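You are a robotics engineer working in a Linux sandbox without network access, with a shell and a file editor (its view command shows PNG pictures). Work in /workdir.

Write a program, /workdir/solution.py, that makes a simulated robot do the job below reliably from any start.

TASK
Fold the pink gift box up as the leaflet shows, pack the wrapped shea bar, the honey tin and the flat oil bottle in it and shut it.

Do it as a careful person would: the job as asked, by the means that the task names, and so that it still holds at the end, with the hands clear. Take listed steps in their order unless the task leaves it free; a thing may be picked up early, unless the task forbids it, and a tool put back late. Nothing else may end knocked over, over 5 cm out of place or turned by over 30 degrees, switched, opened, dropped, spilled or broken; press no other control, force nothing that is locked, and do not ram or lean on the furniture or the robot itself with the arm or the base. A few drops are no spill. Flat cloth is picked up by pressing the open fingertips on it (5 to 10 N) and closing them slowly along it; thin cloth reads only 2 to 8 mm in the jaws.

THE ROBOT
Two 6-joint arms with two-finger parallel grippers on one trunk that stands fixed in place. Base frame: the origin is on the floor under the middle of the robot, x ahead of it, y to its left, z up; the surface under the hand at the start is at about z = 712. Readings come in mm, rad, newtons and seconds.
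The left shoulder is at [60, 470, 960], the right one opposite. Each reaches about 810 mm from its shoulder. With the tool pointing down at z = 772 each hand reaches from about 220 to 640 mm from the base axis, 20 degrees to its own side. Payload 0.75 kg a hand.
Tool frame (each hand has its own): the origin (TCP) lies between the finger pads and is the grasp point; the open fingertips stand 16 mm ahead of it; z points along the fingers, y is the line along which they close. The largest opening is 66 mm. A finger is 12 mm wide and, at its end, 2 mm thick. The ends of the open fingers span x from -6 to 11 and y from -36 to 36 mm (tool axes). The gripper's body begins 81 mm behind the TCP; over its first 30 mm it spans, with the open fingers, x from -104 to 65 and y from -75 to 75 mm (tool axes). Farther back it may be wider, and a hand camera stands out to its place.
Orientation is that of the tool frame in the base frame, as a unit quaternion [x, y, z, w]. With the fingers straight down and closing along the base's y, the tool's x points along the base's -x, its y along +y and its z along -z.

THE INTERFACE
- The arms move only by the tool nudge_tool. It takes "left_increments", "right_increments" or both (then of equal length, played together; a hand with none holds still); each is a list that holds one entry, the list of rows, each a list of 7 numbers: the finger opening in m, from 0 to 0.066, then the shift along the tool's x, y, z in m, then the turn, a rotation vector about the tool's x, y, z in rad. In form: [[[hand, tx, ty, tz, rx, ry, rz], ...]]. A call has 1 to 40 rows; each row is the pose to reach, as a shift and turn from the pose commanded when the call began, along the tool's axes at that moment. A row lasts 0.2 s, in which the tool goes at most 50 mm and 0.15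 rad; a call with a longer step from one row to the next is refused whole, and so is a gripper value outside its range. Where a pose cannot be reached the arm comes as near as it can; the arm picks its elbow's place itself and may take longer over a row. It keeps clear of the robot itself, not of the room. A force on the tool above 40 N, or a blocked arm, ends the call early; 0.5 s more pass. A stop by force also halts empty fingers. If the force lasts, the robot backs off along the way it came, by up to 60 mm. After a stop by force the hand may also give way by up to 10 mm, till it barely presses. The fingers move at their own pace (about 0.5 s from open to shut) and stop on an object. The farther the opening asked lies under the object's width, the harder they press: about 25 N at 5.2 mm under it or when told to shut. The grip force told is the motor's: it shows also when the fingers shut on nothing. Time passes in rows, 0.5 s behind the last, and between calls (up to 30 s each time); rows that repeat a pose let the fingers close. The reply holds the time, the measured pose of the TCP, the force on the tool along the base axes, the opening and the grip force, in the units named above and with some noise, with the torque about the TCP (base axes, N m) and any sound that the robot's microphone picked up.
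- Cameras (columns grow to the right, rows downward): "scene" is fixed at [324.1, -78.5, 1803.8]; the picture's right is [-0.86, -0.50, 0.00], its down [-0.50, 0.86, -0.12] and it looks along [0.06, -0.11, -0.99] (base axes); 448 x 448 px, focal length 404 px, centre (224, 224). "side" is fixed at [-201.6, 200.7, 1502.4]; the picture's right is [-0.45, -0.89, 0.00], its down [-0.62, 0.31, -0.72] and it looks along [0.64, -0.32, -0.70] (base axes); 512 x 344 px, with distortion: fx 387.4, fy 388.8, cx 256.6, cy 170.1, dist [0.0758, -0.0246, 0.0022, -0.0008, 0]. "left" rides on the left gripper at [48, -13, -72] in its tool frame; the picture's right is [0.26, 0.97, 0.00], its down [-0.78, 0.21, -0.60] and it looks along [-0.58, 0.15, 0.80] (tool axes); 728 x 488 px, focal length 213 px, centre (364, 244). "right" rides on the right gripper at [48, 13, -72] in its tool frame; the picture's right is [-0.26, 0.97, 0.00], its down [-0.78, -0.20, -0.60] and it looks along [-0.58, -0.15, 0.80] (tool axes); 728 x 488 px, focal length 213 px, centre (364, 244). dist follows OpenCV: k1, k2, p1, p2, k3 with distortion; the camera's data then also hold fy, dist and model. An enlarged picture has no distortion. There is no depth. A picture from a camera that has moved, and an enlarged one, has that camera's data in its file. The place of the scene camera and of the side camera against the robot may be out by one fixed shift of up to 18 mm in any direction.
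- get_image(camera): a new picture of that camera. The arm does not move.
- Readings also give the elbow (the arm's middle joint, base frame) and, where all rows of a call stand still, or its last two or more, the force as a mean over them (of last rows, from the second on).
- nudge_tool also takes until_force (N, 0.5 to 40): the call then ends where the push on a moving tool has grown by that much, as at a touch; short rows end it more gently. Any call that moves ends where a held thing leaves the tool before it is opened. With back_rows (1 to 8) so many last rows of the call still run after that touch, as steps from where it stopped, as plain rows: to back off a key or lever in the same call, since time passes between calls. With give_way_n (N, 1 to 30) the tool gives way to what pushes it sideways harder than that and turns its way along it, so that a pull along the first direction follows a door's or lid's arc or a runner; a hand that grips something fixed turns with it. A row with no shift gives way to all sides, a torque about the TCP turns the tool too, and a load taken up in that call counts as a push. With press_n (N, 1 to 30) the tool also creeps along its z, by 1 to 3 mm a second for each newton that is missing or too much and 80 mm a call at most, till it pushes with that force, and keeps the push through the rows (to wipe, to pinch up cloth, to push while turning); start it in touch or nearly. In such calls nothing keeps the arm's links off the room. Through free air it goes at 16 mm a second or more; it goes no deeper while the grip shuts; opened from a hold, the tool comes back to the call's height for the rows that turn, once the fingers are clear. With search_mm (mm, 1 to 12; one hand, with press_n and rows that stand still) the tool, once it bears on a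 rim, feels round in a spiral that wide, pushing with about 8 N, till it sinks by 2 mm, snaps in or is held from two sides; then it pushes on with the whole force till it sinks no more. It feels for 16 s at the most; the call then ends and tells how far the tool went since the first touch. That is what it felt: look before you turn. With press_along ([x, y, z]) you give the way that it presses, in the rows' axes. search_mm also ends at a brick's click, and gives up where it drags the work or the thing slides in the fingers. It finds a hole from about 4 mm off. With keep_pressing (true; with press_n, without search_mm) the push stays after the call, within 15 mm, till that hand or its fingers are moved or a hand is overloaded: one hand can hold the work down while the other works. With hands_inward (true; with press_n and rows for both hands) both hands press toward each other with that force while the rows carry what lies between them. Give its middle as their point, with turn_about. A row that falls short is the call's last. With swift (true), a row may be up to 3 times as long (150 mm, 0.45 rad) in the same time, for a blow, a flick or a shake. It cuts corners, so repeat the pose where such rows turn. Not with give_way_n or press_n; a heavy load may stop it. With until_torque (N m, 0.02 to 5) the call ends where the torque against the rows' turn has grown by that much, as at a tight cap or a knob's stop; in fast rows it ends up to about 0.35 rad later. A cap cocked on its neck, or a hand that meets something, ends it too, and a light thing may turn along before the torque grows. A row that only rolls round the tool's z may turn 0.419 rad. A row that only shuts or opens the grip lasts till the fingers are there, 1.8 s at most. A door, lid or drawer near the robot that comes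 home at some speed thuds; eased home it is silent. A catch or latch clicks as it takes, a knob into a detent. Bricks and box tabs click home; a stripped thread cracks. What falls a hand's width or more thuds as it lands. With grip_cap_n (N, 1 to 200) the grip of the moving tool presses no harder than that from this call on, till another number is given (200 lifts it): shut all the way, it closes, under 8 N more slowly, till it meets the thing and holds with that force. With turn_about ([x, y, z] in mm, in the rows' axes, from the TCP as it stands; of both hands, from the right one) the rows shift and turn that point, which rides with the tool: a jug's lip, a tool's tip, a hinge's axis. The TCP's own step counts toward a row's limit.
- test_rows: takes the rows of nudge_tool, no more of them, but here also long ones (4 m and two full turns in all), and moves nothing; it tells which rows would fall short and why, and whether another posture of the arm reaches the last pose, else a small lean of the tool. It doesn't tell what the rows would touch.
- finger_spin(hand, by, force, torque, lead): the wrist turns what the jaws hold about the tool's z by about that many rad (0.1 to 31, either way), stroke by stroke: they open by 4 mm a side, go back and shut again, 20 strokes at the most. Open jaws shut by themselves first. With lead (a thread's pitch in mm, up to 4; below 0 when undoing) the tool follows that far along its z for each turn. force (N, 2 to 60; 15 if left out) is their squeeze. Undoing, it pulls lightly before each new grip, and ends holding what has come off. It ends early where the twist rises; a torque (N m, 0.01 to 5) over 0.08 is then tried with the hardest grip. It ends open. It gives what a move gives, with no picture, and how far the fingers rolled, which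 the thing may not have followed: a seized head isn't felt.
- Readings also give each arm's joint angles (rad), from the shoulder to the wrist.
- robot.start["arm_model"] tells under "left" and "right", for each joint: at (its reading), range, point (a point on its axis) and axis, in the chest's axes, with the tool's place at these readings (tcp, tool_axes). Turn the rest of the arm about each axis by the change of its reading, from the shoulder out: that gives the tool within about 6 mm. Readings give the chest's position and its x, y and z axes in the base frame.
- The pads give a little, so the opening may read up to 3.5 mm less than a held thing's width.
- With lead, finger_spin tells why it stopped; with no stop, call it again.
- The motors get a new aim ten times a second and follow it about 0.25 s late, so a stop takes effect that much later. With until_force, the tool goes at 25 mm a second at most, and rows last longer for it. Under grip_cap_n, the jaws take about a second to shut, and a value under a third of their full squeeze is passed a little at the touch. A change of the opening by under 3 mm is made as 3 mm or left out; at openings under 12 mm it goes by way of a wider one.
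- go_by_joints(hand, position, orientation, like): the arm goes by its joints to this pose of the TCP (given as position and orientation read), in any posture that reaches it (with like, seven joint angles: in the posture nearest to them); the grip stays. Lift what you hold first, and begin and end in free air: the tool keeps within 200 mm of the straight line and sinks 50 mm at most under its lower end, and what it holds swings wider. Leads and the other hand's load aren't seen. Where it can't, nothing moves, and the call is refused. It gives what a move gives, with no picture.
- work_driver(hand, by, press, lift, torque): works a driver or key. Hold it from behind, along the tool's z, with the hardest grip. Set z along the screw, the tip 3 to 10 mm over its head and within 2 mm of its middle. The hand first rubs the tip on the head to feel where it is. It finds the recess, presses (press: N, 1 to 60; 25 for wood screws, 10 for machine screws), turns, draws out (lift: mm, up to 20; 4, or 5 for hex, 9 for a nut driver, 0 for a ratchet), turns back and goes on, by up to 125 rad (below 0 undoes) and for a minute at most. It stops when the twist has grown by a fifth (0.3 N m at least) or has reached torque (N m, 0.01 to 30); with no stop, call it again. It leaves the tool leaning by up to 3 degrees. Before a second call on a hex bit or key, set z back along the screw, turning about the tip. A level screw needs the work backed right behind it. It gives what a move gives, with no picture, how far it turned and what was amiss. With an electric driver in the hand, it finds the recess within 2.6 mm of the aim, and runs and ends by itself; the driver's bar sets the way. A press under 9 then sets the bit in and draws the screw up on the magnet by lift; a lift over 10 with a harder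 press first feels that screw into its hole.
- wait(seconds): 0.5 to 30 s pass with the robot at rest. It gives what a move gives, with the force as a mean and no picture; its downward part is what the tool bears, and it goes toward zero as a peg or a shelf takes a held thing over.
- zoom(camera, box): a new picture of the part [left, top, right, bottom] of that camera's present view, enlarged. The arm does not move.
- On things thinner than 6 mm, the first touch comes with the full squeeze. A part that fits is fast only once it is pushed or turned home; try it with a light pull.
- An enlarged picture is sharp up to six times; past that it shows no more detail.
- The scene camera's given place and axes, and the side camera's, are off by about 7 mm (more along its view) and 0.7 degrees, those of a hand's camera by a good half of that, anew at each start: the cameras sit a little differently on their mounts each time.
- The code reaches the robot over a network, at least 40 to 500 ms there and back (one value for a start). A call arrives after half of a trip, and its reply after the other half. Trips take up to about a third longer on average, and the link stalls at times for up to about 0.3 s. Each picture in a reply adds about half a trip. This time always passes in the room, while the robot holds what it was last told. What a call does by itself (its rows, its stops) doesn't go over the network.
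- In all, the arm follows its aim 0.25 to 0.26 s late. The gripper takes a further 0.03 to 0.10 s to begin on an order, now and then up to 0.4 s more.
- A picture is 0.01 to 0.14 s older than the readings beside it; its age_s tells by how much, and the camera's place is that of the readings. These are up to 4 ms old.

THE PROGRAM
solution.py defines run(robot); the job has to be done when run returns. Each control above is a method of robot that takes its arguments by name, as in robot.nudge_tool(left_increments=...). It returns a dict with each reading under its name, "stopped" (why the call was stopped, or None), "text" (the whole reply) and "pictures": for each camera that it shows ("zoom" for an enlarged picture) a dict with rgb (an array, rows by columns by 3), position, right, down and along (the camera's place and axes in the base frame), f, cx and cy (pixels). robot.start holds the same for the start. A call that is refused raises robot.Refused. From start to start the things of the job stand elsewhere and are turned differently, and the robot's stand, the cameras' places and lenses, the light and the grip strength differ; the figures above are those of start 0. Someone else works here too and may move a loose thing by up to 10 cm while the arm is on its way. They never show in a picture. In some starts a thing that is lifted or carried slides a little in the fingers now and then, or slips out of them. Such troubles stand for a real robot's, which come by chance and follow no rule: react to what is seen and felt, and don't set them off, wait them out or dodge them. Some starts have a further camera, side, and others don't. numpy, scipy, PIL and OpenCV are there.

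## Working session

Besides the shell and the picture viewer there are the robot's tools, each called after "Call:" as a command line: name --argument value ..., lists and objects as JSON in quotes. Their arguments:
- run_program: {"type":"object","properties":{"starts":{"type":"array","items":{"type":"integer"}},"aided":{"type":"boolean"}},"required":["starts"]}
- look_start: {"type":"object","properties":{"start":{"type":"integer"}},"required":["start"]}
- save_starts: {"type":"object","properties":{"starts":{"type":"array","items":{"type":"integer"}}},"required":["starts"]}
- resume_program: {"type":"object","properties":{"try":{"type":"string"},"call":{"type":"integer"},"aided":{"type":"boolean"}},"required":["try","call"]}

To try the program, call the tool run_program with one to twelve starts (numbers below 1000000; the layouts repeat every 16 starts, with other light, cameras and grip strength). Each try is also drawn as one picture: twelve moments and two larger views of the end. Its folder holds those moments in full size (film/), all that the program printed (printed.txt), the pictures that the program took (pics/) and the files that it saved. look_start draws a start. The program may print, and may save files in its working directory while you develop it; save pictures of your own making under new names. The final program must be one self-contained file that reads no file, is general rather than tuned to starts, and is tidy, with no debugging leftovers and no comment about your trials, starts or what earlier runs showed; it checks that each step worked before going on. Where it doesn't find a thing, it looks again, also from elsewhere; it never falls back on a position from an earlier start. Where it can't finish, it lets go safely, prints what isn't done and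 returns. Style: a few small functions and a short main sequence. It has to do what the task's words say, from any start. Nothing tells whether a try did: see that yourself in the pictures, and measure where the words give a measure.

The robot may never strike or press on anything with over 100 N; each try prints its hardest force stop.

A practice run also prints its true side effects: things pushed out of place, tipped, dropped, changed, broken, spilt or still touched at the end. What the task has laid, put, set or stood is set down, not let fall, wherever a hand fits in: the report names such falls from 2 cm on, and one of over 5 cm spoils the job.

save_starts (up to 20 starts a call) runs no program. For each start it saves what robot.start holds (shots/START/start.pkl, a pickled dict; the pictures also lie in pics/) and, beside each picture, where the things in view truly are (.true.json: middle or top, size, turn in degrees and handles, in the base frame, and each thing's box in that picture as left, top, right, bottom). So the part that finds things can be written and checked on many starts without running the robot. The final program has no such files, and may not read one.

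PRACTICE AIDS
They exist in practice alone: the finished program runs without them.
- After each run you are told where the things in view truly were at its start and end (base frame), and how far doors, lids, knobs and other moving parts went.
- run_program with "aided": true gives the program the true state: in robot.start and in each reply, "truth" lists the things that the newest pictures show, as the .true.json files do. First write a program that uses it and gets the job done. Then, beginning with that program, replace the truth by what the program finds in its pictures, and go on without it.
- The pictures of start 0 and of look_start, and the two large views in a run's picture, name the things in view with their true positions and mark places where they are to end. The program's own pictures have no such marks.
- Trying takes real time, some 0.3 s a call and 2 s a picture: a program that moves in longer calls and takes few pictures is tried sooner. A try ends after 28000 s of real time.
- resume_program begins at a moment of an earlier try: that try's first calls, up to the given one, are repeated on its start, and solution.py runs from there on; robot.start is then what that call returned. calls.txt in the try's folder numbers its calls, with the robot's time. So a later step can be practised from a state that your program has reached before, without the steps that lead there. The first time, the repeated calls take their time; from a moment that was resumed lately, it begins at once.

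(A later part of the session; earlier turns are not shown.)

```bash
cd /workdir; cat src/e_items.py src/f_rig.py src/g_look.py
```

```text
def oblong(left, right, low, high):
    return np.array([(left, low), (right, low), (right, high), (left, high)], float)


def disc(radius):
    return radius * np.array([along(a) for a in range(0, 360, 10)])


def tones(rgb):
    """Brightness and yellowness, in a form that the strength of the light only shifts."""
    logs = np.log(np.float32(rgb) + 20)
    return np.dstack([logs[..., 1], logs[..., 1] - logs[..., 2]])


class Item:
    """A thing to pack: how its top looks (x runs across the grip), its slot in the box, and where it was last seen."""

    def __init__(self, name, slot, symmetry, outline, *patches):
        self.name, self.slot, self.symmetry, self.outline, self.patches = name, slot, symmetry, outline, patches
        self.width, self.place, self.yaw = np.ptp(outline[:, 0]), None, 0.0

    def likeness(self, yaw, step):
        half = int((np.linalg.norm(self.outline, axis=1).max() + 2) / step)
        rgb = np.full((6 * half + 3, 6 * half + 3, 3), (150, 133, 108), np.float32)
        for outline, colour in self.patches:
            rgb[drawn([(outline @ spin(UP, yaw)[:2, :2].T / step + half + 0.5) * 3], rgb.shape[:2]) > 0] = colour
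        return cv2.GaussianBlur(tones(cv2.resize(rgb, (2 * half + 1,) * 2, interpolation=cv2.INTER_AREA)), (0, 0), 1 / step)

    def match(self, view, middle, half, step, yaws, lift=0):
        """The best likeness in a level square, on the table or above it: its score, place and turn."""
        seen = tones(view.plan(view.rgb, middle, half, step, TABLE + 20 + lift))
        seen, found = cv2.GaussianBlur(seen, (0, 0), 1 / step), []
        for yaw in yaws:
            likeness = self.likeness(yaw, step)
            _, score, _, at = cv2.minMaxLoc(cv2.matchTemplate(seen, likeness, cv2.TM_CCOEFF_NORMED))
            found.append((score, *(middle[:2] - half + step * (np.array(at) + len(likeness) // 2)), yaw))
        score, x, y, yaw = max(found)
        return score, np.array([x, y]), yaw

    def find(self, view, middle, half, rivals):
        """Looks for the thing around a point; notes where it lies if nothing else fits better there."""
        _, place, yaw = self.match(view, middle, half, 2, range(0, self.symmetry, 10))
        self.score, place, yaw = self.match(view, place, 48, 0.75, yaw + np.arange(-8, 9, 2)[:self.symmetry])
        found = self.score > 0.52 and all(
            rival.match(view, place, 46, 2, range(0, rival.symmetry, 10))[0] < self.score for rival in rivals if rival is not self)
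        self.place, self.yaw = (place, yaw) if found else (None, 0.0)
        return found

    def footprint(self):
        return self.outline @ spin(UP, self.yaw)[:2, :2].T + self.place


def gifts():
    bar, tin, bottle, ink = oblong(-20, 20, -31, 31), disc(25.5), oblong(-18, 18, -35, 35), (165, 150, 110)
    return [
        Item("honey tin", (1, -26), 1, tin, (tin, (175, 170, 165)), (disc(22.5), (220, 190, 105)), (disc(13), (200, 170, 95))),
        Item("flat oil bottle", (-43, 25), 360, bottle, (oblong(-17.5, 17.5, -35, 20), (70, 100, 50)),
             (oblong(-14, 14, -26, 11), (205, 200, 175)), (oblong(-8, 8, 21, 35), (195, 145, 50))),
        Item("wrapped shea bar", (41, 28), 180, bar, (bar, (215, 200, 155)), (oblong(-2.5, 2.5, -26, 26), ink),
             (oblong(7, 11, -15, 15), ink), (oblong(-11, -7, -15, 15), ink))]


class Rig:
    """Both arms, the cameras, and what is known about the box and the things to pack."""

    def __init__(self, robot):
        self.robot = robot
        self.left, self.right = self.arms = Arm("left", robot.start), Arm("right", robot.start)
        self.scene = View(robot.start["pictures"]["scene"])
        self.tracker, self.items, self.clicks = Tracker(self.arms), gifts(), 0

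    @property
    def box(self):
        return self.tracker.box

    def other(self, arm):
        return self.right if arm is self.left else self.left

    def leeway(self, arm, path):
        """How well a path keeps within the arm's reach and clear of the other hand; below zero if it does not."""
        return min(arm.room(path), (gap(path, [self.other(arm).aim]) - 15) / 300)

    def call(self, tool, **arguments):
        reply = getattr(self.robot, tool)(**arguments)
        self.clicks += reply["text"].count("click")
        if "left_position" in reply:
            for arm in self.arms:
                arm.update(reply)
        return reply

    def play(self, paths, **options):
        """Runs the arms along their paths together."""
        count = max(len(path) for path in paths.values())
        plans = {arm: arm.commands(path + path[-1:] * (count - len(path))) for arm, path in paths.items()}
        rows = {arm: [arm.told] for arm in paths}
        for step in range(count):
            parts = max(rows_between(rows[arm][-1], plans[arm][step], 48, 0.145) for arm in paths)
            for arm in paths:
                rows[arm] += between(rows[arm][-1], plans[arm][step], parts)
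        for first in range(1, max(map(len, rows.values())), 40):
            for arm in paths:
                p0, R0 = arm.told[:2]
                options[arm.name + "_increments"] = [[
                    [float(np.clip(grip, 0, 66)) / 1000, *((p - p0) @ R0 / 1000).tolist(), *turn_of(R0.T @ R).tolist()]
                    for p, R, grip in rows[arm][first:first + 40]]]
            reply = self.call("nudge_tool", **options)
            for arm in paths:
                arm.told, arm.aim = rows[arm][:first + 40][-1], paths[arm][-1]
                if f"{arm.name} hand out of reach" in reply["text"]:
                    arm.rest_here()
            if reply["stopped"]:
                for arm in self.arms:
                    arm.rest_here()
                    arm.push = 0 * UP
                raise Stopped(reply["stopped"])

    def move(self, arm, tip=None, R=None, grip=None, speed=30, hold=0, **options):
        path = arm.line(tip, R, grip, speed)
        self.play({arm: path + path[-1:] * hold}, **options)

    def resync(self, arm):
        """Gives the motors a known aim again, in free air."""
        if arm.room([arm.aim]) > 0.1:
            p, R = arm.told[:2]
            self.call("go_by_joints", hand=arm.name, position=p.tolist(), like=np.insert(arm.q, 2, 0).tolist(),
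                      orientation=Rotation.from_matrix(R).as_quat().tolist())
            arm.sure = True

    def travel(self, arm, tip, R, grip=None, over=None):
        """Goes up, across above the box while the wrist turns the way its joints allow, and down to a pose."""
        if arm.push.any():
            self.withdraw(arm)
        over = over or max(self.box.rims()[:, 2].max() + 40, TABLE + 70)
        start, end = np.r_[arm.aim[0][:2], max(over, arm.aim[0][2])], np.r_[tip[:2], max(over, tip[2])]
        grip = arm.aim[2] if grip is None else grip
        path = arm.line(start)
        q0, q1 = arm.solve(start, arm.aim[1], arm.aim_q, bounded=True)[0], arm.posture(end, R)
        steps = int(max(np.linalg.norm(end - start) / 35, np.abs(q1 - q0).max() / 0.12)) + 1
        for t in np.arange(1, steps + 1) / steps:
            p, M = arm.true_chain(q0 + (q1 - q0) * t)[:2]
            p = np.r_[(p + M @ TIP)[:2], start[2] + t * (end[2] - start[2])]
            while off_trunk(p, M) < 12:
                p = p + [3, 0, 3]
            path.append((p, M, grip))
        if not arm.sure:
            self.play({arm: path})
            self.resync(arm)
            path = [arm.aim]
        self.play({arm: path + arm.line(tip, R, start=path[-1], speed=20)})

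    def follow(self, arm, path, most=25):
        """Follows a path against a springy load, pushing the harder the farther the fingertips trail."""
        for first in range(0, len(path), 2):
            self.play({arm: path[first:first + 2]})
            J = arm.effect(arm.q, arm.aim[0])[:3, :6]
            arm.push = arm.push + 0.8 * np.linalg.solve(J / STIFFNESS @ J.T + 0.3 * np.eye(3), arm.aim[0] - arm.pose()[0])
            arm.push = arm.push * min(1, most / max(np.linalg.norm(arm.push), 1))

    def guarded(self, arm, path, rows=3):
        """Follows a path and stops if something holds the hand back."""
        for first in range(0, len(path), rows):
            self.play({arm: path[first:first + rows]})
            if arm.trail() > 14:
                raise Stopped(f"the {arm.name} hand was held back")

    def touch(self, arm, tip, R, grip):
        """Lowers the hand onto what lies at that pose; returns the shift to where it was met."""
        self.move(arm, tip + 7 * UP, R, grip, speed=15)
        arm.push = -3 * UP
        self.move(arm, tip, speed=4, hold=1)
        return (arm.pose()[0] - tip) * UP

    def press(self, arm, tip, R, grip, force):
        self.travel(arm, tip + 25 * UP, R, grip)
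        rise = self.touch(arm, tip, R, grip)
        arm.push = -force * UP
        self.move(arm, tip + rise, hold=1)

    def withdraw(self, arm, grip=None):
        """Eases off, opens as far as told and draws the fingers back along themselves."""
        arm.push = 0 * UP
        self.move(arm, grip=grip, hold=0 if grip is None else 2)
        self.move(arm, arm.aim[0] - 28 * arm.aim[1][:, 2], speed=12)

    def park(self, *arms):
        for arm in arms:
            tip = np.array([260, 400 * arm.side, 1000])
            if np.linalg.norm(arm.aim[0] - tip) > 40:
                self.travel(arm, tip, lean(90 * arm.side, 0, 90 * arm.side))

    def let_go(self):
        """Frees both hands from whatever they touch and takes them away."""
        for arm in self.arms:
            arm.rest_here()
            self.withdraw(arm, min(66, arm.width + 14))
        self.park(*self.arms)

    def picture(self, arm):
        return View(self.call("get_image", camera=arm.name)["pictures"][arm.name], arm)

    def overview(self, x, y, half):
        """An enlarged picture of a part of the table from the scene camera, with the hands out of its way."""
        self.park(*self.arms)
        size = self.scene.rgb.shape[0]
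        half = min(half * self.scene.f / (self.scene.position[2] - TABLE), size / 2)
        corner = np.clip(self.scene.project(np.array([x, y, TABLE])) - half, 0, size - 2 * half)
        reply = self.call("zoom", camera="scene", box=[int(edge) for edge in (*corner, *(corner + 2 * half))])
        return View(reply["pictures"]["zoom"])


def outlook(arm, target, far, swing, tilt, roll):
    """The pose from which a hand's camera sees a target from that far, above its fingers."""
    R = lean(azimuth(arm.points[1] - target) + swing, tilt, roll)
    return target + R @ (TIP - far * unit([-0.08, 0, 1]) - [48, -13 * arm.side, -72]), R, 0


def in_sight(arm, pose, points):
    """The share of the points that a hand's camera shows above its fingers."""
    x, y, z = ((points - pose[0]) @ pose[1] + TIP - [48, -13 * arm.side, -72]).T
    rise = (0.97 * x - 0.26 * arm.side * y) / np.maximum(z, 1)
    return np.mean((-0.38 < rise) & (rise < 0.2) & (abs(y) < 1.2 * z))


def outlooks(rig, arm, wanted, around):
    """Poses within reach that show the wanted points and many of those around, the best first."""
    target = 0.7 * wanted.mean(0) + 0.3 * around.mean(0)
    poses = [outlook(arm, target, 370, swing, tilt, roll)
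             for swing in (0, -35, 35) for tilt in (10, 20, 30, 40) for roll in range(0, 360, 45)]
    poses.sort(key=lambda pose: -(2 * in_sight(arm, pose, wanted) + in_sight(arm, pose, around) - 0.8 * pose[1][2, 2]
                                  - 0.1 * np.linalg.norm(turn_of(pose[1].T @ arm.aim[1]))))
    return (pose for pose in poses if gap([pose], [rig.other(arm).aim]) > 50 and arm.room([pose]) > 0.1)


def find_box(rig):
    """Searches the whole table for the box, with the scene camera and, failing that, with the hands' cameras."""
    for arm in (None, rig.right, rig.left):
        if arm:
            rig.park(rig.other(arm))
            rig.travel(arm, *outlook(arm, np.array([380, 100 * arm.side - 100, TABLE]), 450, 0, 25, 90 * arm.side))
        view = rig.picture(arm) if arm else rig.overview(400, -120, 420)
        rig.tracker.search(view, range(0, 360, 4))
        if rig.tracker.fit(view):
            return
    raise Failed("the box is not to be seen")


def look(rig, arm, *loose):
    """Measures anew where the box lies and how far the named creases stand; returns the box."""
    for _ in range(2):
        box = rig.box
        faces = dict(zip(box.frames(), box.faces()[::2]))
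        poses = outlooks(rig, arm, np.vstack([faces[name] for name in loose or ["base"]]), box.rims()[::8])
        for pose in islice(poses, 0, 12, 4):
            rig.travel(arm, *pose)
            rig.tracker.loosen(loose)
            if rig.tracker.update(rig.picture(arm), loose):
                return rig.box
        find_box(rig)
    raise Failed("the box's edges are not to be made out")


def calibrate(rig):
    """Finds the flat blank, and learns from views of it how far each arm's readings are off."""
    find_box(rig)
    for arm in rig.arms:
        seen = 0
        for far, swing, tilt, roll in ((380, 0, 20, 90), (300, 35, 35, 180), (300, -35, 35, 270), (330, 0, 25, 0),
                                       (260, -20, 15, 225), (260, 20, 15, 45), (340, 0, 30, 315), (340, 0, 25, 135)):
            target = rig.box.at(0, 60) + [0, 60 * arm.side, 0]
            poses = [outlook(arm, target, far, swing, tilt + more, roll) for more in (0, 10, 20)]
            poses = [pose for pose in poses if arm.room([pose]) > 0.1]
            if poses and seen < 6:
                rig.travel(arm, *poses[0])
                seen += rig.tracker.update(rig.picture(arm))
        if seen < 3:
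            raise Failed(f"the {arm.name} camera does not show the blank")
        rig.park(arm)


def find_items(rig):
    """Finds the things from above, and those that don't show there with the left hand's camera."""
    view = rig.overview(440, 10, 340)
    rig.tracker.loosen(())
    rig.tracker.update(view)
    missing = [item for item in rig.items if not item.find(view, np.array([450, 10]), 320, rig.items)]
    for spot in ((380, 130), (380, -20), (550, 130), (530, -20), (400, -170)):
        if missing:
            target = np.array([*spot, TABLE])
            rig.travel(rig.left, *next(outlooks(rig, rig.left, target[None], target[None])))
            closer = rig.picture(rig.left)
            missing = [item for item in missing if not item.find(closer, target, 170, rig.items)]
    if missing:
        raise Failed(f"the {missing[0].name} is not to be seen")
    return view
```

```bash
cd /workdir; cat src/h_carry.py src/z_main.py; cat dev/h2.py; cat dev/b2.sh dev/x.sh
```

```text
def grip_pose(place, yaw, tilt, sideways, grip):
    """Fingers on both sides of a thing on the table, tilted about the line along which they close."""
    R = spin(UP, yaw) @ spin([0, 1, 0], sideways) @ spin([1, 0, 0], tilt) @ axes(-UP, np.array([1, 0, 0]))
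    return np.r_[place, TABLE + 13 + 0.3 * abs(sideways)] + 6 * R[:, 2], R, grip


def clearance(pose, points):
    """How far fingers and hand keep from the points, and the hand from low things on the table."""
    tip, R, grip = pose
    x, y, z = ((points - tip) @ R).T
    fingers = np.max([z, abs(y) - grip / 2 - 2 + 0.4 * z, x - 8, 0.36 * z - x - 9], axis=0)
    body = np.max([z + 78, abs(y) - 75, x - 62, -x - 107], axis=0)
    return min(fingers.min(), body.min(), (tip + (BODY - TIP) @ R.T)[:, 2].min() - TABLE - 22)


def obstacles(rig, item):
    """Points on the box and on the other things to pack."""
    tops = [rim(other.footprint())[:, :3] + (TABLE + 20) * UP for other in rig.items if other is not item]
    return np.vstack([rig.box.rims(), *tops])


def best_grip(arm, item, place, yaw, tilt, sideways, points):
    """A pose within reach and clear of the points that holds the thing there, at any turn if none is given."""
    yaws = [yaw] if yaw is not None and item.symmetry > 1 else azimuth(arm.points[1][:2] - place) + np.arange(0, 180, 30)
    for side in sorted({0, sideways, -sideways}, key=abs):
        poses = [grip_pose(place, y + flip, tilt, side, item.width + 7) for y in yaws for flip in (0, 180)]
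        poses = [pose for pose in poses if arm.stretch(pose) < 1 and clearance(pose, points) > -1]
        merits = [min(arm.room([pose, (pose[0] + 60 * UP, *pose[1:])]), 0.3, 0.1 + clearance(pose, points) / 50) for pose in poses]
        if max(merits, default=0) > 0.04:
            return poses[np.argmax(merits)]
    return None


def plan_move(rig, item, goals):
    """The arm and its poses at both ends for moving a thing to the first goal (place, turn) that the least tilt reaches."""
    points = obstacles(rig, item)
    tilts = sorted(product((0, 10, -10, 20, -20, 28, -28, 36, -36, 44), (0, 8)), key=lambda t: abs(t[0]) + 3 * t[1])
    for tilt, arm in product(tilts, rig.arms):
        pick = best_grip(arm, item, item.place, item.yaw, *tilt, points)
        for goal in goals if pick else ():
            put = best_grip(arm, item, *goal, *tilt, points)
            if put:
                return arm, pick, put
    return None


def sweep(box):
    """Points that the box covers on its way to the workplace, and where a finger comes at its front."""
    raised = Box(*SIDE_PLACE.origin[:2], SIDE_PLACE.yaw, {**box.angles, **dict.fromkeys(SIDES, 80)})
    boxes = [box.towards(SIDE_PLACE, share) for share in np.linspace(0, 1, 16)]
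    boxes += [raised.towards(WORKPLACE, share) for share in (0.5, 1)]
    return np.vstack([b.cover() for b in boxes] + [WORKPLACE.at(x, -200)[:2] for x in (-54, 0)])


def distance(a, b):
    """The least distance between two sets of points."""
    return np.linalg.norm(np.atleast_2d(a)[:, None] - b, axis=2).min()


def free_spots(rig, view, item, taken):
    """Goals on the bare table, away from the points taken and from the other things, the nearest first."""
    others = np.array([other.place for other in rig.items if other is not item])
    spots = [np.array(spot) for spot in product(range(260, 661, 20), range(-300, 281, 20))]
    spots = [spot for spot in spots if distance(spot, taken) > 68 and distance(spot, others) > 76]
    bare = view.bare(spots, 46)
    return [(spot, None) for spot in sorted(compress(spots, bare), key=lambda spot: np.linalg.norm(spot - item.place))]


def realigned(pose, item, was):
    """A grip pose that follows the thing from where it was thought to lie to where it is now seen."""
    place, yaw = was
    swing = (item.yaw - yaw + 90) % 180 - 90 if item.symmetry > 1 else 0
    tip, R, grip = swung(pose, np.r_[place, 0], UP, swing)
    return tip + np.r_[item.place - place, 0], R, grip


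def take(rig, arm, item, pose):
    """Looks closely at the thing from just above it and grips it; returns the pose of the grip."""
    was = item.place, item.yaw
    rig.travel(arm, pose[0] + 48 * UP, pose[1], 66)
    if not item.find(rig.picture(arm), was[0], 62, ()) or np.linalg.norm(item.place - was[0]) > 16:
        raise Failed(f"the {item.name} is no longer where it was")
    tip, R, _ = realigned(pose, item, was)
    rig.move(arm, tip + 28 * UP, R, min(66, item.width + 13), speed=12, hold=1)
    rig.guarded(arm, arm.line(tip, speed=6), rows=6)
    rig.move(arm, grip=0, hold=5, grip_cap_n=14)
    if not -6 < arm.width - item.width < 4:
        raise Failed(f"the {item.name} is not in the fingers")
    return tip, R, 0


def set_down(rig, arm, item, held, pose):
    """Carries the thing low to its goal, allowing for how it sits in the fingers, and lets go once it stands."""
    tip, R, grip = pose
    rims = rig.box.rims()
    near = np.array([distance(point[:2], np.linspace(held[0], tip, 30)[:, :2]) < 65 for point in rims])
    over = rims[near, 2].max(initial=TABLE + 20) + 20
    rig.move(arm, held[0] + 20 * UP, speed=6)
    rig.travel(arm, np.r_[tip[:2], min(over, TABLE + 72)], R, over=over)
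    middle, turn_now = arm.pose()[0] - 6 * R[:, 2], azimuth(R[:, 1])
    yaws = [turn_now + flip for flip in range(0, item.symmetry, 180)]
    score, place, _ = item.match(rig.picture(arm), middle, 58, 0.75, yaws, middle[2] - TABLE - 13)
    if abs(arm.width - item.width) > 7:
        raise Failed(f"the {item.name} has slipped from the fingers")
    if score > 0.4:
        way = np.cross(R[:, 1], UP)
        tip = tip - way * (way[:2] @ (place - middle[:2]))
    tip = tip + (CARD if (abs(rig.box.local(tip[:2])) < 80).all() else 0) * UP
    rig.guarded(arm, arm.line(np.r_[tip[:2], arm.aim[0][2]]) + arm.line(tip + 7 * UP, speed=8, start=(np.r_[tip[:2], arm.aim[0][2]], R, 0)))
    if rig.touch(arm, tip, R, 0)[2] > 9:
        arm.push = 0 * UP
        rig.move(arm, np.r_[tip[:2], over], speed=10)
        rig.travel(arm, *held, over=over)
    arm.push = 0 * UP
    rig.move(arm, grip=grip, hold=3)
    rig.move(arm, arm.aim[0] + 30 * UP, speed=8)


def leaning(arm, point, way, least):
    """The least lean towards a side, from the given one on, at which the arm reaches a point."""
    poses = [lean(azimuth(way), tilt, roll) for tilt in range(least, 46, 5) for roll in (180, 0)]
    return max(poses, key=lambda R: min(0.06, arm.room([(point + 40 * UP, R, 66), (point, R, 66)])))


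def drag(rig, arm, point, way, force):
    """Slides what lies under a point a little way along the table, with the fingertips pressed on it."""
    rig.press(arm, point, leaning(arm, point, arm.points[1] - point, 15), 20, force)
    rig.move(arm, arm.aim[0] + 55 * way, speed=8)
    rig.withdraw(arm)


def relocate(rig, view, item, goals):
    """Moves a thing to one of the goals or, where no grip reaches both, first to a handier place."""
    move = plan_move(rig, item, goals)
    if not move:
        spots = free_spots(rig, view, item, np.vstack([rig.box.cover(), item.place]))
        move = plan_move(rig, item, sorted(spots, key=lambda goal: np.linalg.norm(goal[0] - [400, 60]))[:60])
    if move:
        arm, pick, put = move
        set_down(rig, arm, item, take(rig, arm, item, pick), put)
    else:
        arm = min(rig.arms, key=lambda arm: np.linalg.norm(arm.points[1][:2] - item.place))
        drag(rig, arm, np.r_[item.place, TABLE + 19], unit(np.r_[arm.points[1][:2] - item.place, 0]), 8)


def clear_the_way(rig):
    """Sets aside the things that lie where the blank has to go."""
    for _ in range(8):
        view = find_items(rig)
        taken = sweep(rig.box)
        in_the_way = [item for item in rig.items if distance(rim(item.footprint())[:, :2], taken) < 22]
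        if not in_the_way:
            return
        relocate(rig, view, in_the_way[0], free_spots(rig, view, in_the_way[0], taken))
    raise Failed(f"the {in_the_way[0].name} stays in the way")


def packed(box, item):
    """Whether a thing lies at its slot, clear of where the lid's wings and flap come down."""
    x, y = box.local(item.footprint()).T
    return np.linalg.norm(box.local(item.place) - item.slot) < 9 and abs(x).max() < 73 and -57 < y.min() and y.max() < 69


def pack(rig):
    for _ in range(9):
        view = find_items(rig)
        outside = [item for item in rig.items if not packed(rig.box, item)]
        if not outside:
            return
        item = min(outside, key=lambda item: np.linalg.norm(item.place - rig.box.origin[:2]))
        box = look(rig, rig.left)
        relocate(rig, view, item, [(box.at(*item.slot)[:2], box.yaw)])
    raise Failed(f"the {outside[0].name} is not in its place")


STEPS = [(calibrate, "finding the blank"), (clear_the_way, "making room for the blank"),
         (fetch_blank, "bringing the blank within reach"), (fold_sides, "raising the sides"),
         (fold_ears, "turning the ears in"), (lock_front, "locking the front wall"),
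         (crease_lid, "creasing the lid's wings and flap"), (raise_back, "raising the back wall"),
         (pack, "packing the gifts"), (shut_lid, "shutting the lid")]


def attempt(rig, step, what):
    """Does a step, letting go and beginning it anew if it fails; returns whether it got done."""
    for _ in range(4):
        try:
            step(rig)
            return True
        except (Failed, rig.robot.Refused) as trouble:
            print(f"Trouble {what}: {trouble}")
            rig.let_go()
    return False


def run(robot):
    rig = Rig(robot)
    for done, (step, what) in enumerate(STEPS):
        if not attempt(rig, step, what):
            print("Not done: " + ", ".join(what for _, what in STEPS[done:]))
            return
    rig.park(*rig.arms)
    print("The box is folded, packed and shut.")

# ---------------------------------------------------------------- development harness
import builtins,pickle,re,sys,time,traceback
np.set_printoptions(precision=1, suppress=True, linewidth=220)
_LOG=open('log.txt','w'); _LOG2=open('log2.txt','w')
def log2(*a,**k): builtins.print(*a,**k,file=_LOG2,flush=True)
def print(*a,**k): builtins.print(*a,**k,file=_LOG,flush=True); log2(*a,**k)
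SHORT={('side',-1):('left side','LS'),('side',1):('right side','RS'),('ear',-1,-1):('left front ear','LFE'),('ear',1,-1):('right front ear','RFE'),('ear',-1,1):('left back ear','LBE'),('ear',1,1):('right back ear','RBE'),'front':('front wall','FW'),'top':('wall top','WT'),'inner':('inner wall','IW'),'back':('back wall','BW'),'lid':('lid','LID'),'flap':('lid flap','FLAP'),('wing',-1):('left lid wing','LW'),('wing',1):('right lid wing','RW')}
D=dict(n=0,clock=0,seen={},last={},step=0); _T0=time.time()
def tang(k):
    t=D['seen'].get('pink gift box '+SHORT[k][0]); return t and t['now']
def tr(full=True):
    b=D['seen'].get('pink gift box'); cur={}
    if b: cur['box']='(%d %d %d y%d t%d)'%(*b['centre'],b['yaw'],b['tilt'])
    cur.update({k:'%s=%d'%(v[1],round(tang(k))) for k,v in SHORT.items() if tang(k) is not None})
    for k in('honey tin','flat oil bottle','wrapped shea bar'):
        t=D['seen'].get(k)
        if t and not full: cur[k]='%s(%d %d %d y%d t%d)'%(k.split()[-1],*t['centre'],t.get('yaw',0),t.get('tilt',0))
    last=D['last']
    if not full: D['last']=cur
    return ' '.join(v for k,v in cur.items() if (full and not v.endswith('=0')) or (not full and last.get(k)!=v))
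def save(g):
    d=dict(D=D,state=g.tracker.state,cov=g.tracker.cov,arms=[a.__dict__ for a in g.arms],items=[(i.place,i.yaw) for i in g.items],
           rest={k:v for k,v in g.__dict__.items() if isinstance(v,(int,float,bool,tuple)) and k!='arms'})
    with open('states.pkl','ab') as f: pickle.dump(d,f)
_call=Rig.call
def call(g,tool,**k):
    try: r=_call(g,tool,**k)
    except g.robot.Refused as e: D['n']+=1; print('   REFUSED',tool,e); raise
    D['n']+=1; D['clock']=r.get('clock',D['clock']); D['seen'].update({x['name']:x for x in r.get('truth') or []})
    m=[l for l in r['text'].split('\n') if not re.match('clock|left_|right_|chest |(left|right) joints allow|[0-9.]+ times|taken|stopped in|stops so far|$',l)]
    if m and tool not in('zoom','get_image'): print('   TEXT',D['n'],[l[:150] for l in m])
    return r
Rig.call=call
_play=Rig.play
def play(g,paths,**o):
    try: _play(g,paths,**o)
    finally:
        for a in paths:
            p,R=a.pose(); b=g.box; f=sys._getframe(1); names=[]
            while len(names)<2: 
                if f.f_code.co_name not in('move','wrapped'): names.append(f.f_code.co_name)
                f=f.f_back
            log2(D['n'],a.name[0].upper(),'%.0fs'%D['clock'],'/'.join(names),(p-b.origin)@b.R,'e',(p-a.aim[0])@b.R,'F',np.round(a.force).astype(int),'w',a.width,'%.0fN'%a.squeeze,tr(False))
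Rig.play=play
_fit=Tracker.fit
def fit(T,view,loose=()):
    ok=_fit(T,view,loose); (log2 if ok else print)('   fit',D['n'],ok,'%d/%d in %.2f ar %.2f s %.0f'%T.quality); return ok
Tracker.fit=fit
def est(g,loose):
    b=g.box; t=D['seen'].get('pink gift box'); s='(%d %d y%.0f)'%(*b.origin[:2],b.yaw)
    if t:
        s+=' err %s %.1f'%(b.origin[:2]-t['centre'][:2],(b.yaw-t['yaw']+180)%360-180)
    for k in CREASES:
        if k in loose or (tang(k) is not None and abs(tang(k)-b.angles[k])>6): s+=' %s=%.0f'%(SHORT[k][1],b.angles[k])+('/%.0f'%tang(k) if tang(k) is not None else '')
    return s
def wrap(name):
    f=globals()[name]
    def wrapped(g,*a,**k):
        save(g); n=D['n']; lab=' '.join(x.name.split()[-1] if isinstance(x,(Arm,Item)) else SHORT[x][1] if isinstance(x,(str,tuple)) and all(isinstance(y,(str,int)) for y in x) and x in SHORT else '%.0f'%x if isinstance(x,(int,float)) else '' for x in a)
        try: r=f(g,*a,**k)
        except Exception as e: print(n,name,lab,'RAISED',repr(e)[:120],tr()); raise
        more=''
        if name=='look': more=est(g,a[1:])
        elif name in('find_items','take','set_down','drag'):
            for i in g.items if name=='find_items' else [x for x in a if isinstance(x,Item)]:
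                t=D['seen'].get(i.name); more+=' %s %s y%.0f s%.2f'%(i.name.split()[-1],i.place,i.yaw,i.score)+(' true %s y%d t%d'%(np.round(t['centre']).astype(int),t.get('yaw',0),t.get('tilt',0)) if t else '')
            if name!='find_items': more+=' w%.1f'%a[0].width
        elif name in('press_tabs_home','roll_front_in','swing_lid','tuck_flap'): more=tr()
        print(n,'%ds'%D['clock'],name,lab.strip(),more); return r
    globals()[name]=wrapped
for _n in 'look stroke crease pinch_and_lead take set_down drag hold roll_front_in press_tabs_home swing_lid tuck_flap find_items'.split(): wrap(_n)
def resume(robot,run,n):
    f=open('/workdir/runs/%s/states.pkl'%run,'rb')
    while True:
        d=pickle.load(f)
        if d['D']['n']==n: break
    start=robot.start; first=pickle.load(open('/workdir/runs/%s/start.pkl'%run,'rb')); pickle.dump(first,open('start.pkl','wb'))
    class B: start=first
    g=Rig(B); g.robot=robot; g.__dict__.update(d['rest']); D.update(d['D']); g.tracker.state[:]=d['state']; g.tracker.cov=d['cov']
    for a,x in zip(g.arms,d['arms']): a.__dict__.update({k:v for k,v in x.items() if k not in('error','range')})
    for i,x in zip(g.items,d['items']): i.place,i.yaw=x; i.score=0
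    return g
def go(robot,frm=None,until=99,step=None):
    if frm: g=resume(robot,*frm)
    else: pickle.dump(robot.start,open('start.pkl','wb')); g=Rig(robot); D['seen'].update({x['name']:x for x in robot.start.get('truth') or []})
    try:
        for i,(s,what) in enumerate(STEPS):
            if (D['step'] if step is None else step)<=i<=until:
                D['step']=i; save(g); print('=====',i,s.__name__,'call',D['n'],'%ds'%D['clock'],'real %ds'%(time.time()-_T0),tr())
                if not attempt(g,s,what): print('GAVE UP'); break
        else: g.park(*g.arms)
    except Exception: print(traceback.format_exc())
    D['step']+=1; save(g); print('===== end call',D['n'],'%ds'%D['clock'],'real %ds'%(time.time()-_T0),tr())
#!/bin/sh
# build solution.py from src, the harness and the arguments of go()
cd /workdir; cat src/*.py dev/h2.py > solution.py; echo "def run(robot): go(robot,$1)" >> solution.py; python3 -m py_compile solution.py
#!/bin/sh
# build solution.py from src, the harness and an experiment on stdin
cd /workdir; cat src/*.py dev/h2.py - > solution.py; python3 -m py_compile solution.py
```

```bash
cd /workdir; cat src/i_fold.py
```

```text
def hold(rig, arm, y, least=15, grip=66):
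    """Pins the box to the table on its middle line, the wrist leaning out of the other hand's way."""
    point = rig.box.at(0, y, CARD)
    rig.press(arm, point, leaning(arm, point, rig.box.way(0, -arm.side), least), grip, 15)


def straddling(anchor, out, R, tilt, width, grip=None):
    """One fingertip on the anchor and the other that far outward, with the hand tilted inward."""
    swing = spin(np.cross(out, UP), tilt)
    tip = anchor + swing @ out * width / 2 + 2 * np.sin(np.radians(max(tilt, 0))) * UP
    return tip, swing @ R, width if grip is None else grip


def stance(rig, arm, name, inset):
    """The best way to straddle a crease: its leeway, the anchor, the way out, the hand's axes and its greatest tilt."""
    box, options = rig.box, []
    out = box.way(*PANELS[name][2])
    for top, foot, roll in product((30, 24, 18), FLAPS[name][1], (np.eye(3), FLIP)):
        anchor, R = box.at(*foot, CARD) - inset * out, axes(-UP, out) @ roll
        leeway = rig.leeway(arm, [straddling(anchor, out, R, tilt, 66) for tilt in (-5, 12, top)])
        options.append((leeway, anchor, out, R, top))
        if leeway > 0.05:
            break
    return max(options, key=lambda option: min(option[0], 0.05) + option[4] / 1000)


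def stroke(rig, arm, name, angle, overfold):
    """Pins the card behind a crease with one fingertip and lifts the flap's edge with the other by tilting the hand."""
    length = FLAPS[name][0]
    reach, rise = length * along(angle)
    inset = min(64 - reach, 34)
    _, anchor, out, R, top = stance(rig, arm, name, inset)
    rig.travel(arm, *straddling(anchor + 4 * out + (17 + rise) * UP, out, R, -4.5, 66))
    anchor = anchor + rig.touch(arm, *straddling(anchor + 4 * out + 2.2 * UP, out, R, -4.5, 66))
    arm.push = 0 * UP
    rig.move(arm, *straddling(anchor - 3 * out + 2.2 * UP, out, R, -4.5, 66), speed=4)
    arm.push = -24 * UP
    anchor = anchor - out
    rig.play({arm: [straddling(anchor - 2 * out, out, R, -2, 66)] * 2})
    path = [straddling(anchor, out, R, -2, inset + reach - 2, inset + reach - 10)] * 2
    for tilt in np.linspace(4, top, 5):
        lead = np.arcsin(min(0.7, (rise + inset * along(tilt)[1]) / length))
        width = length * np.cos(lead) + inset * along(tilt)[0] - 2
        path.append(straddling(anchor, out, R, tilt, width, width - 10))
    rig.play({arm: path}, grip_cap_n=11)
    if overfold:
        last = inset * along(110)[1] / along(110 - top)[1] + 4
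        rig.play({arm: [straddling(anchor, out, R, top, w, w - 2) for w in np.linspace(width - 8, last, 8)]})
        rig.call("wait", seconds=3)
    arm.push = -3 * UP
    widths = np.linspace(arm.width + 3, 66, 2 + int((66 - arm.width) / 8))
    rig.play({arm: [straddling(anchor, out, R, top, width) for width in widths]})
    rig.withdraw(arm)


def crease(rig, arm, name, angle):
    """Pins the card with one fingertip and bends a standing flap far over with the other."""
    length = FLAPS[name][0]
    inset = min(length - 2, 42, 61 - length * along(angle)[0])
    _, anchor, out, R, top = stance(rig, arm, name, inset)
    rig.travel(arm, *straddling(anchor + 60 * UP, out, R, 0, 66))
    anchor = anchor + rig.touch(arm, *straddling(anchor, out, R, 0, 66))
    arm.push = -20 * UP
    last = inset * along(162)[1] / along(162 - top)[1]
    path = [straddling(anchor, out, R, tilt, 66) for tilt in np.linspace(0, top, 7)]
    path += [straddling(anchor, out, R, top, width) for width in np.linspace(60, last, 10)]
    rig.play({arm: path + path[-1:] * 2}, grip_cap_n=25)
    rig.call("wait", seconds=1)
    arm.push = 0 * UP
    rig.play({arm: [straddling(anchor + (3 + (w - last) / 10) * UP, out, R, top, w) for w in np.linspace(last, 66, 8)]})
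    rig.move(arm, arm.aim[0] - 30 * arm.aim[1][:, 2] + 25 * UP)


def fold_flap(rig, arm, name, least):
    """Works a flap up until it stays at that angle or more."""
    for _ in range(9):
        box = look(rig, arm, name)
        angle = box.angles[name] + (box.angles["top"] if name == "inner" else 0)
        if angle >= least:
            return
        if angle < 45:
            stroke(rig, arm, name, max(angle, 0), angle > 19 and name != "inner")
        else:
            crease(rig, arm, name, angle)
    raise Failed("a flap does not stay up")


def pinch_and_lead(rig, arm, path, opening, release):
    """Takes a standing panel by its faces at the first pose, leads it along the rest and lets it go."""
    tip, R, _ = path[0]
    rig.travel(arm, tip - 38 * R[:, 2], R, opening)
    rig.guarded(arm, arm.line(tip, speed=10) + [(tip, R, opening)], rows=6)
    rig.play({arm: path[:1] * 4}, grip_cap_n=20)
    rig.play({arm: path + path[-1:]})
    rig.withdraw(arm, release)


def slide(rig, place):
    """Takes the box by a standing side and slides it to a place."""
    arm = rig.right
    rig.park(rig.left)
    for _ in range(5):
        box = look(rig, arm)
        if np.linalg.norm(box.origin - place.origin) < 10 and abs(box.towards(place, 1).yaw - box.yaw) < 3:
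            return
        sides = [sx for sx in (1, -1) if box.angles["side", sx] > 50]
        paths = [[(*box.towards(place, share).on(("side", sx), [sx * 116, y, 0], {("side", sx): 90},
                                                     axes([-sx, 0, 0], UP) @ roll), 0)
                  for share in np.linspace(0, goal, 22)]
                 for goal in (1, 0.5) for sx in sides for y in (0, 30, -30) for roll in (np.eye(3), FLIP)]
        pinch_and_lead(rig, arm, max(paths, key=lambda path: min(0.05, arm.room(path[::3]))), 66, 56)
    raise Failed("the blank does not come to its place")


def fetch_blank(rig):
    """Raises one side as a handle and slides the blank within reach of both hands."""
    rig.park(rig.left)
    box = look(rig, rig.right, *SIDES)
    leeways = {side: min(stance(rig, rig.right, side, 16)[0], 0.1) for side in SIDES}
    if max(leeways.values()) < 0.02:
        drag(rig, rig.right, box.at(0, 40, CARD), unit(SIDE_PLACE.origin - box.origin), 15)
        raise Failed("neither side was within reach")
    fold_flap(rig, rig.right, max(SIDES, key=lambda side: leeways[side] + box.angles[side] / 1000), 55)
    slide(rig, SIDE_PLACE)


def fold_sides(rig):
    rig.park(rig.right)
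    look(rig, rig.left)
    hold(rig, rig.left, -150)
    for side in SIDES:
        fold_flap(rig, rig.right, side, 77)


def fold_ear(rig, arm, sx, sy):
    """Takes an ear by its faces and turns it far in, so that it rests across the side."""
    ear, side = ("ear", sx, sy), ("side", sx)
    for _ in range(4):
        box = look(rig, arm, ear)
        if box.angles[ear] > 76:
            return
        stages = through([(box.angles[side], box.angles[ear]), (86, 80), (86, 148)], 11)
        stages = [*stages, *stages[-1:].repeat(12, 0), *stages[:-9:-1]]
        path = [(*box.on(ear, [117.5 * sx, 101 * sy, 0], {side: a, ear: b}, axes([-sx, 0, 0], UP)), 0) for a, b in stages]
        pinch_and_lead(rig, arm, arm.best_roll(path), 40, 18)
        rig.tracker.assume(ear, 85)
    raise Failed("an ear does not stay in")


def fold_ears(rig):
    slide(rig, WORKPLACE)
    for arm, sy, pinned in ((rig.right, 1, -150), (rig.left, -1, 190)):
        rig.park(arm)
        look(rig, rig.other(arm))
        hold(rig, rig.other(arm), pinned)
        for sx in (1, -1):
            fold_ear(rig, arm, sx, sy)


def roll_path(box, lifted, x):
    """Path of a fingertip that raises the front wall and rolls the inner wall over it and down."""
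    out, foot = box.way(0, -1), box.at(x, -71.7, CARD / 2)
    stages = [(0, lifted, -30, 0, 0), (24, lifted + 16, -30, 0, 0), (55, lifted + 22, -28, 0, 0),
              (82, min(lifted + 32, 88), -8, 0, 0), (82, 98, 0, 16, 1), (82, 135, 0, 12, 1), (88, 178, 0, 3, 1)]
    path = []
    for wall, bend, tilt, beyond, opened in through(stages, (5, 5, 6, 6, 6, 8))[:-1]:
        facing = wall + bend
        u, z = (48.1 * along(wall) + 6.9 * along(wall + bend * (0.2 + bend / 600)) + 46 * along(facing)
                + 2.5 * along(facing - 90) - 14 * along(max(facing, 113 + tilt)))
        width, swing = (beyond - u) * opened, spin(np.cross(out, UP), tilt)
        path.append((foot + u * out + max(z, 2) * UP + swing @ out * width / 2, swing @ axes(-UP, out), width))
    return path


def roll_front_in(rig, box):
    """With the left hand, rolls the inner wall over the ears and pinches it to the front wall."""
    arm, out = rig.left, box.way(0, -1)
    path = arm.best_roll(roll_path(box, box.angles["top"] + box.angles["inner"], -54))
    tip, R, _ = path[0]
    rig.travel(arm, tip + 20 * out + 10 * UP, R, 0)
    rig.move(arm, tip + 10 * out, speed=10)
    rig.move(arm, tip, speed=6)
    rig.play({arm: path[:8]}, grip_cap_n=200)
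    rig.follow(arm, path[8:-4])
    arm.push = -8 * UP
    rig.play({arm: [(box.at(-54, -68.3, 18), path[-1][1], 0)] * 4})


def press_tabs_home(rig, box):
    """With the right hand, presses on the front wall's top until both tabs click into their slots."""
    arm, top, heard = rig.right, box.at(68, -64, 54), rig.clicks
    rig.withdraw(arm)
    rig.move(arm, box.at(30, 70, 85), grip=0)
    rig.travel(arm, box.at(68, 10, 85), lean(azimuth(box.way(1, 0)), 20, 270), over=TABLE + 80)
    rig.move(arm, top + 14 * UP)
    rig.move(arm, top, speed=5, hold=1)
    for force in (10, 18, 24, 29, 33):
        arm.push = -force * UP
        rig.move(arm, top - force / 10 * UP, hold=2)
    for _ in range(6):
        if rig.clicks < heard + 2:
            rig.call("wait", seconds=2)
    rig.withdraw(arm)
    rig.move(arm, box.at(68, 10, 85))


def lock_front(rig):
    if not rig.right.push.any():
        look(rig, rig.right)
        hold(rig, rig.right, 190)
    fold_flap(rig, rig.left, "inner", 22)
    rig.park(rig.left)
    look(rig, rig.right)
    hold(rig, rig.right, 35, least=35, grip=12)
    box = rig.box
    roll_front_in(rig, box)
    press_tabs_home(rig, box)
    rig.park(rig.right)
    rig.withdraw(rig.left, 30)
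    for name in ("front", "top", "inner", ("ear", 1, -1), ("ear", -1, -1), *SIDES):
        rig.tracker.assume(name, 89)
    if look(rig, rig.left, "front").angles["front"] < 80:
        raise Failed("the front wall's tabs have not taken")


def crease_lid(rig):
    rig.park(rig.right)
    look(rig, rig.left)
    hold(rig, rig.left, 0)
    for name in (("wing", 1), ("wing", -1), "flap"):
        fold_flap(rig, rig.right, name, 84)


def lift_lid(rig):
    """Lifts the lid by one of its wings, so that it stays high enough for fingers to get under it."""
    arm = rig.right
    for _ in range(3):
        box = look(rig, arm, "back")
        if box.angles["back"] + box.angles["lid"] > 12:
            return
        stages = through([(0, 0), (15, 4), (35, 4), (56, 4)], 4)
        stages = [*stages, *stages[-1:].repeat(3, 0), *stages[:4:-1]]
        tool = spin([1, 0, 0], -40) @ axes(-UP, np.array([1, 0, 0]))
        paths = [[(*box.on("lid", [82.5 * sx, 189.5, 18], {"back": a, "lid": b}, tool @ roll), 0) for a, b in stages]
                 for sx in (1, -1) for roll in (np.eye(3), FLIP)]
        pinch_and_lead(rig, arm, max(paths, key=lambda path: rig.leeway(arm, path)), 30, 20)
        rig.tracker.assume("back", 21)
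    raise Failed("the lid does not stay up")


def behind_lid(box, back, lid, r=97, off=4, tilt=35):
    """Open fingertips on the lid's outer face, r from its crease."""
    return box.on("lid", [0, 119.5 + r, -off], {"back": back, "lid": lid})[0], lean(azimuth(box.way(0, 1)), tilt, 180), 66


def swing_lid(rig, box):
    """Holds the front wall down and pushes the lid over until the back wall stands; returns the path taken."""
    out = box.way(0, -1)
    R = spin(np.cross(out, UP), -42) @ axes(-UP, out)
    rig.press(rig.left, *rig.left.best_roll([(box.at(0, -65, 52) + 7.5 * R[:, 1], R, 15)])[0], 10)
    low = box.angles["back"] + box.angles["lid"] - 15
    stages = [(low, 0, 160, 6, 50), (low, 0, 113, 6, 50), (45, 10, 112, 6, 50), (70, 28, 108, 5, 42), (88, 50, 100, 4, 35)]
    path = [behind_lid(box, *stage) for stage in through(stages, 4)]
    clear = box.on("lid", [0, 310, -6], {"back": low, "lid": 0})[0]
    rig.travel(rig.right, clear, *path[0][1:])
    rig.guarded(rig.right, rig.right.line(*path[0], speed=15) + path)
    return path


def raise_back(rig):
    if not rig.left.push.any():
        look(rig, rig.left)
        hold(rig, rig.left, 0)
    lift_lid(rig)
    rig.withdraw(rig.left)
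    path = swing_lid(rig, rig.box)
    rig.play({rig.right: path[::-1]})
    rig.withdraw(rig.left)
    rig.park(rig.left)
    rig.withdraw(rig.right)
    rig.tracker.assume("back", 40)
    if look(rig, rig.right, "back", "lid").angles["back"] < 25:
        raise Failed("the back wall has not taken its crease")


def tuck_flap(rig, box):
    """Bends the flap in with the left fingertips while the right ones lower the lid, and presses the lid home."""
    left, right = rig.arms

    def on_flap(lid, flap):
        return box.on("flap", [0, 278.4, -3], {"back": 90, "lid": lid, "flap": flap})[0], left.aim[1], 0

    rig.move(right, *behind_lid(box, 90, 58), speed=6)
    left.push = 0 * UP
    rig.move(left, box.at(0, -84, 62), speed=8)
    rig.move(left, box.at(0, -84, 80), grip=0, speed=8)
    rig.move(right, *behind_lid(box, 90, 65), speed=6)
    for flap in (90, 100, 110):
        rig.move(left, *on_flap(65, flap), speed=5, hold=1)
    for lid, flap in ((68, 109), (71, 107), (74, 105), (76, 103)):
        rig.play({left: [on_flap(lid, flap)] * 2, right: [behind_lid(box, 90, lid + 1)] * 2})
    rig.move(left, box.at(0, -100, 66), speed=10)
    for lid in (80, 84, 88, 91, 94):
        rig.guarded(right, right.line(*behind_lid(box, 90, lid), speed=6) + [behind_lid(box, 90, lid)])
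    rig.call("wait", seconds=2)


def shut_lid(rig):
    rig.park(rig.left)
    box = look(rig, rig.right, "back", "lid")
    swing_lid(rig, box)
    tuck_flap(rig, box)
    rig.withdraw(rig.right)
    for name in ("back", "lid", "flap"):
        rig.tracker.assume(name, 89)
    rig.park(rig.left)
    angles = look(rig, rig.right, "back", "lid").angles
    if angles["back"] + angles["lid"] < 173:
        raise Failed("the lid has sprung open")
```

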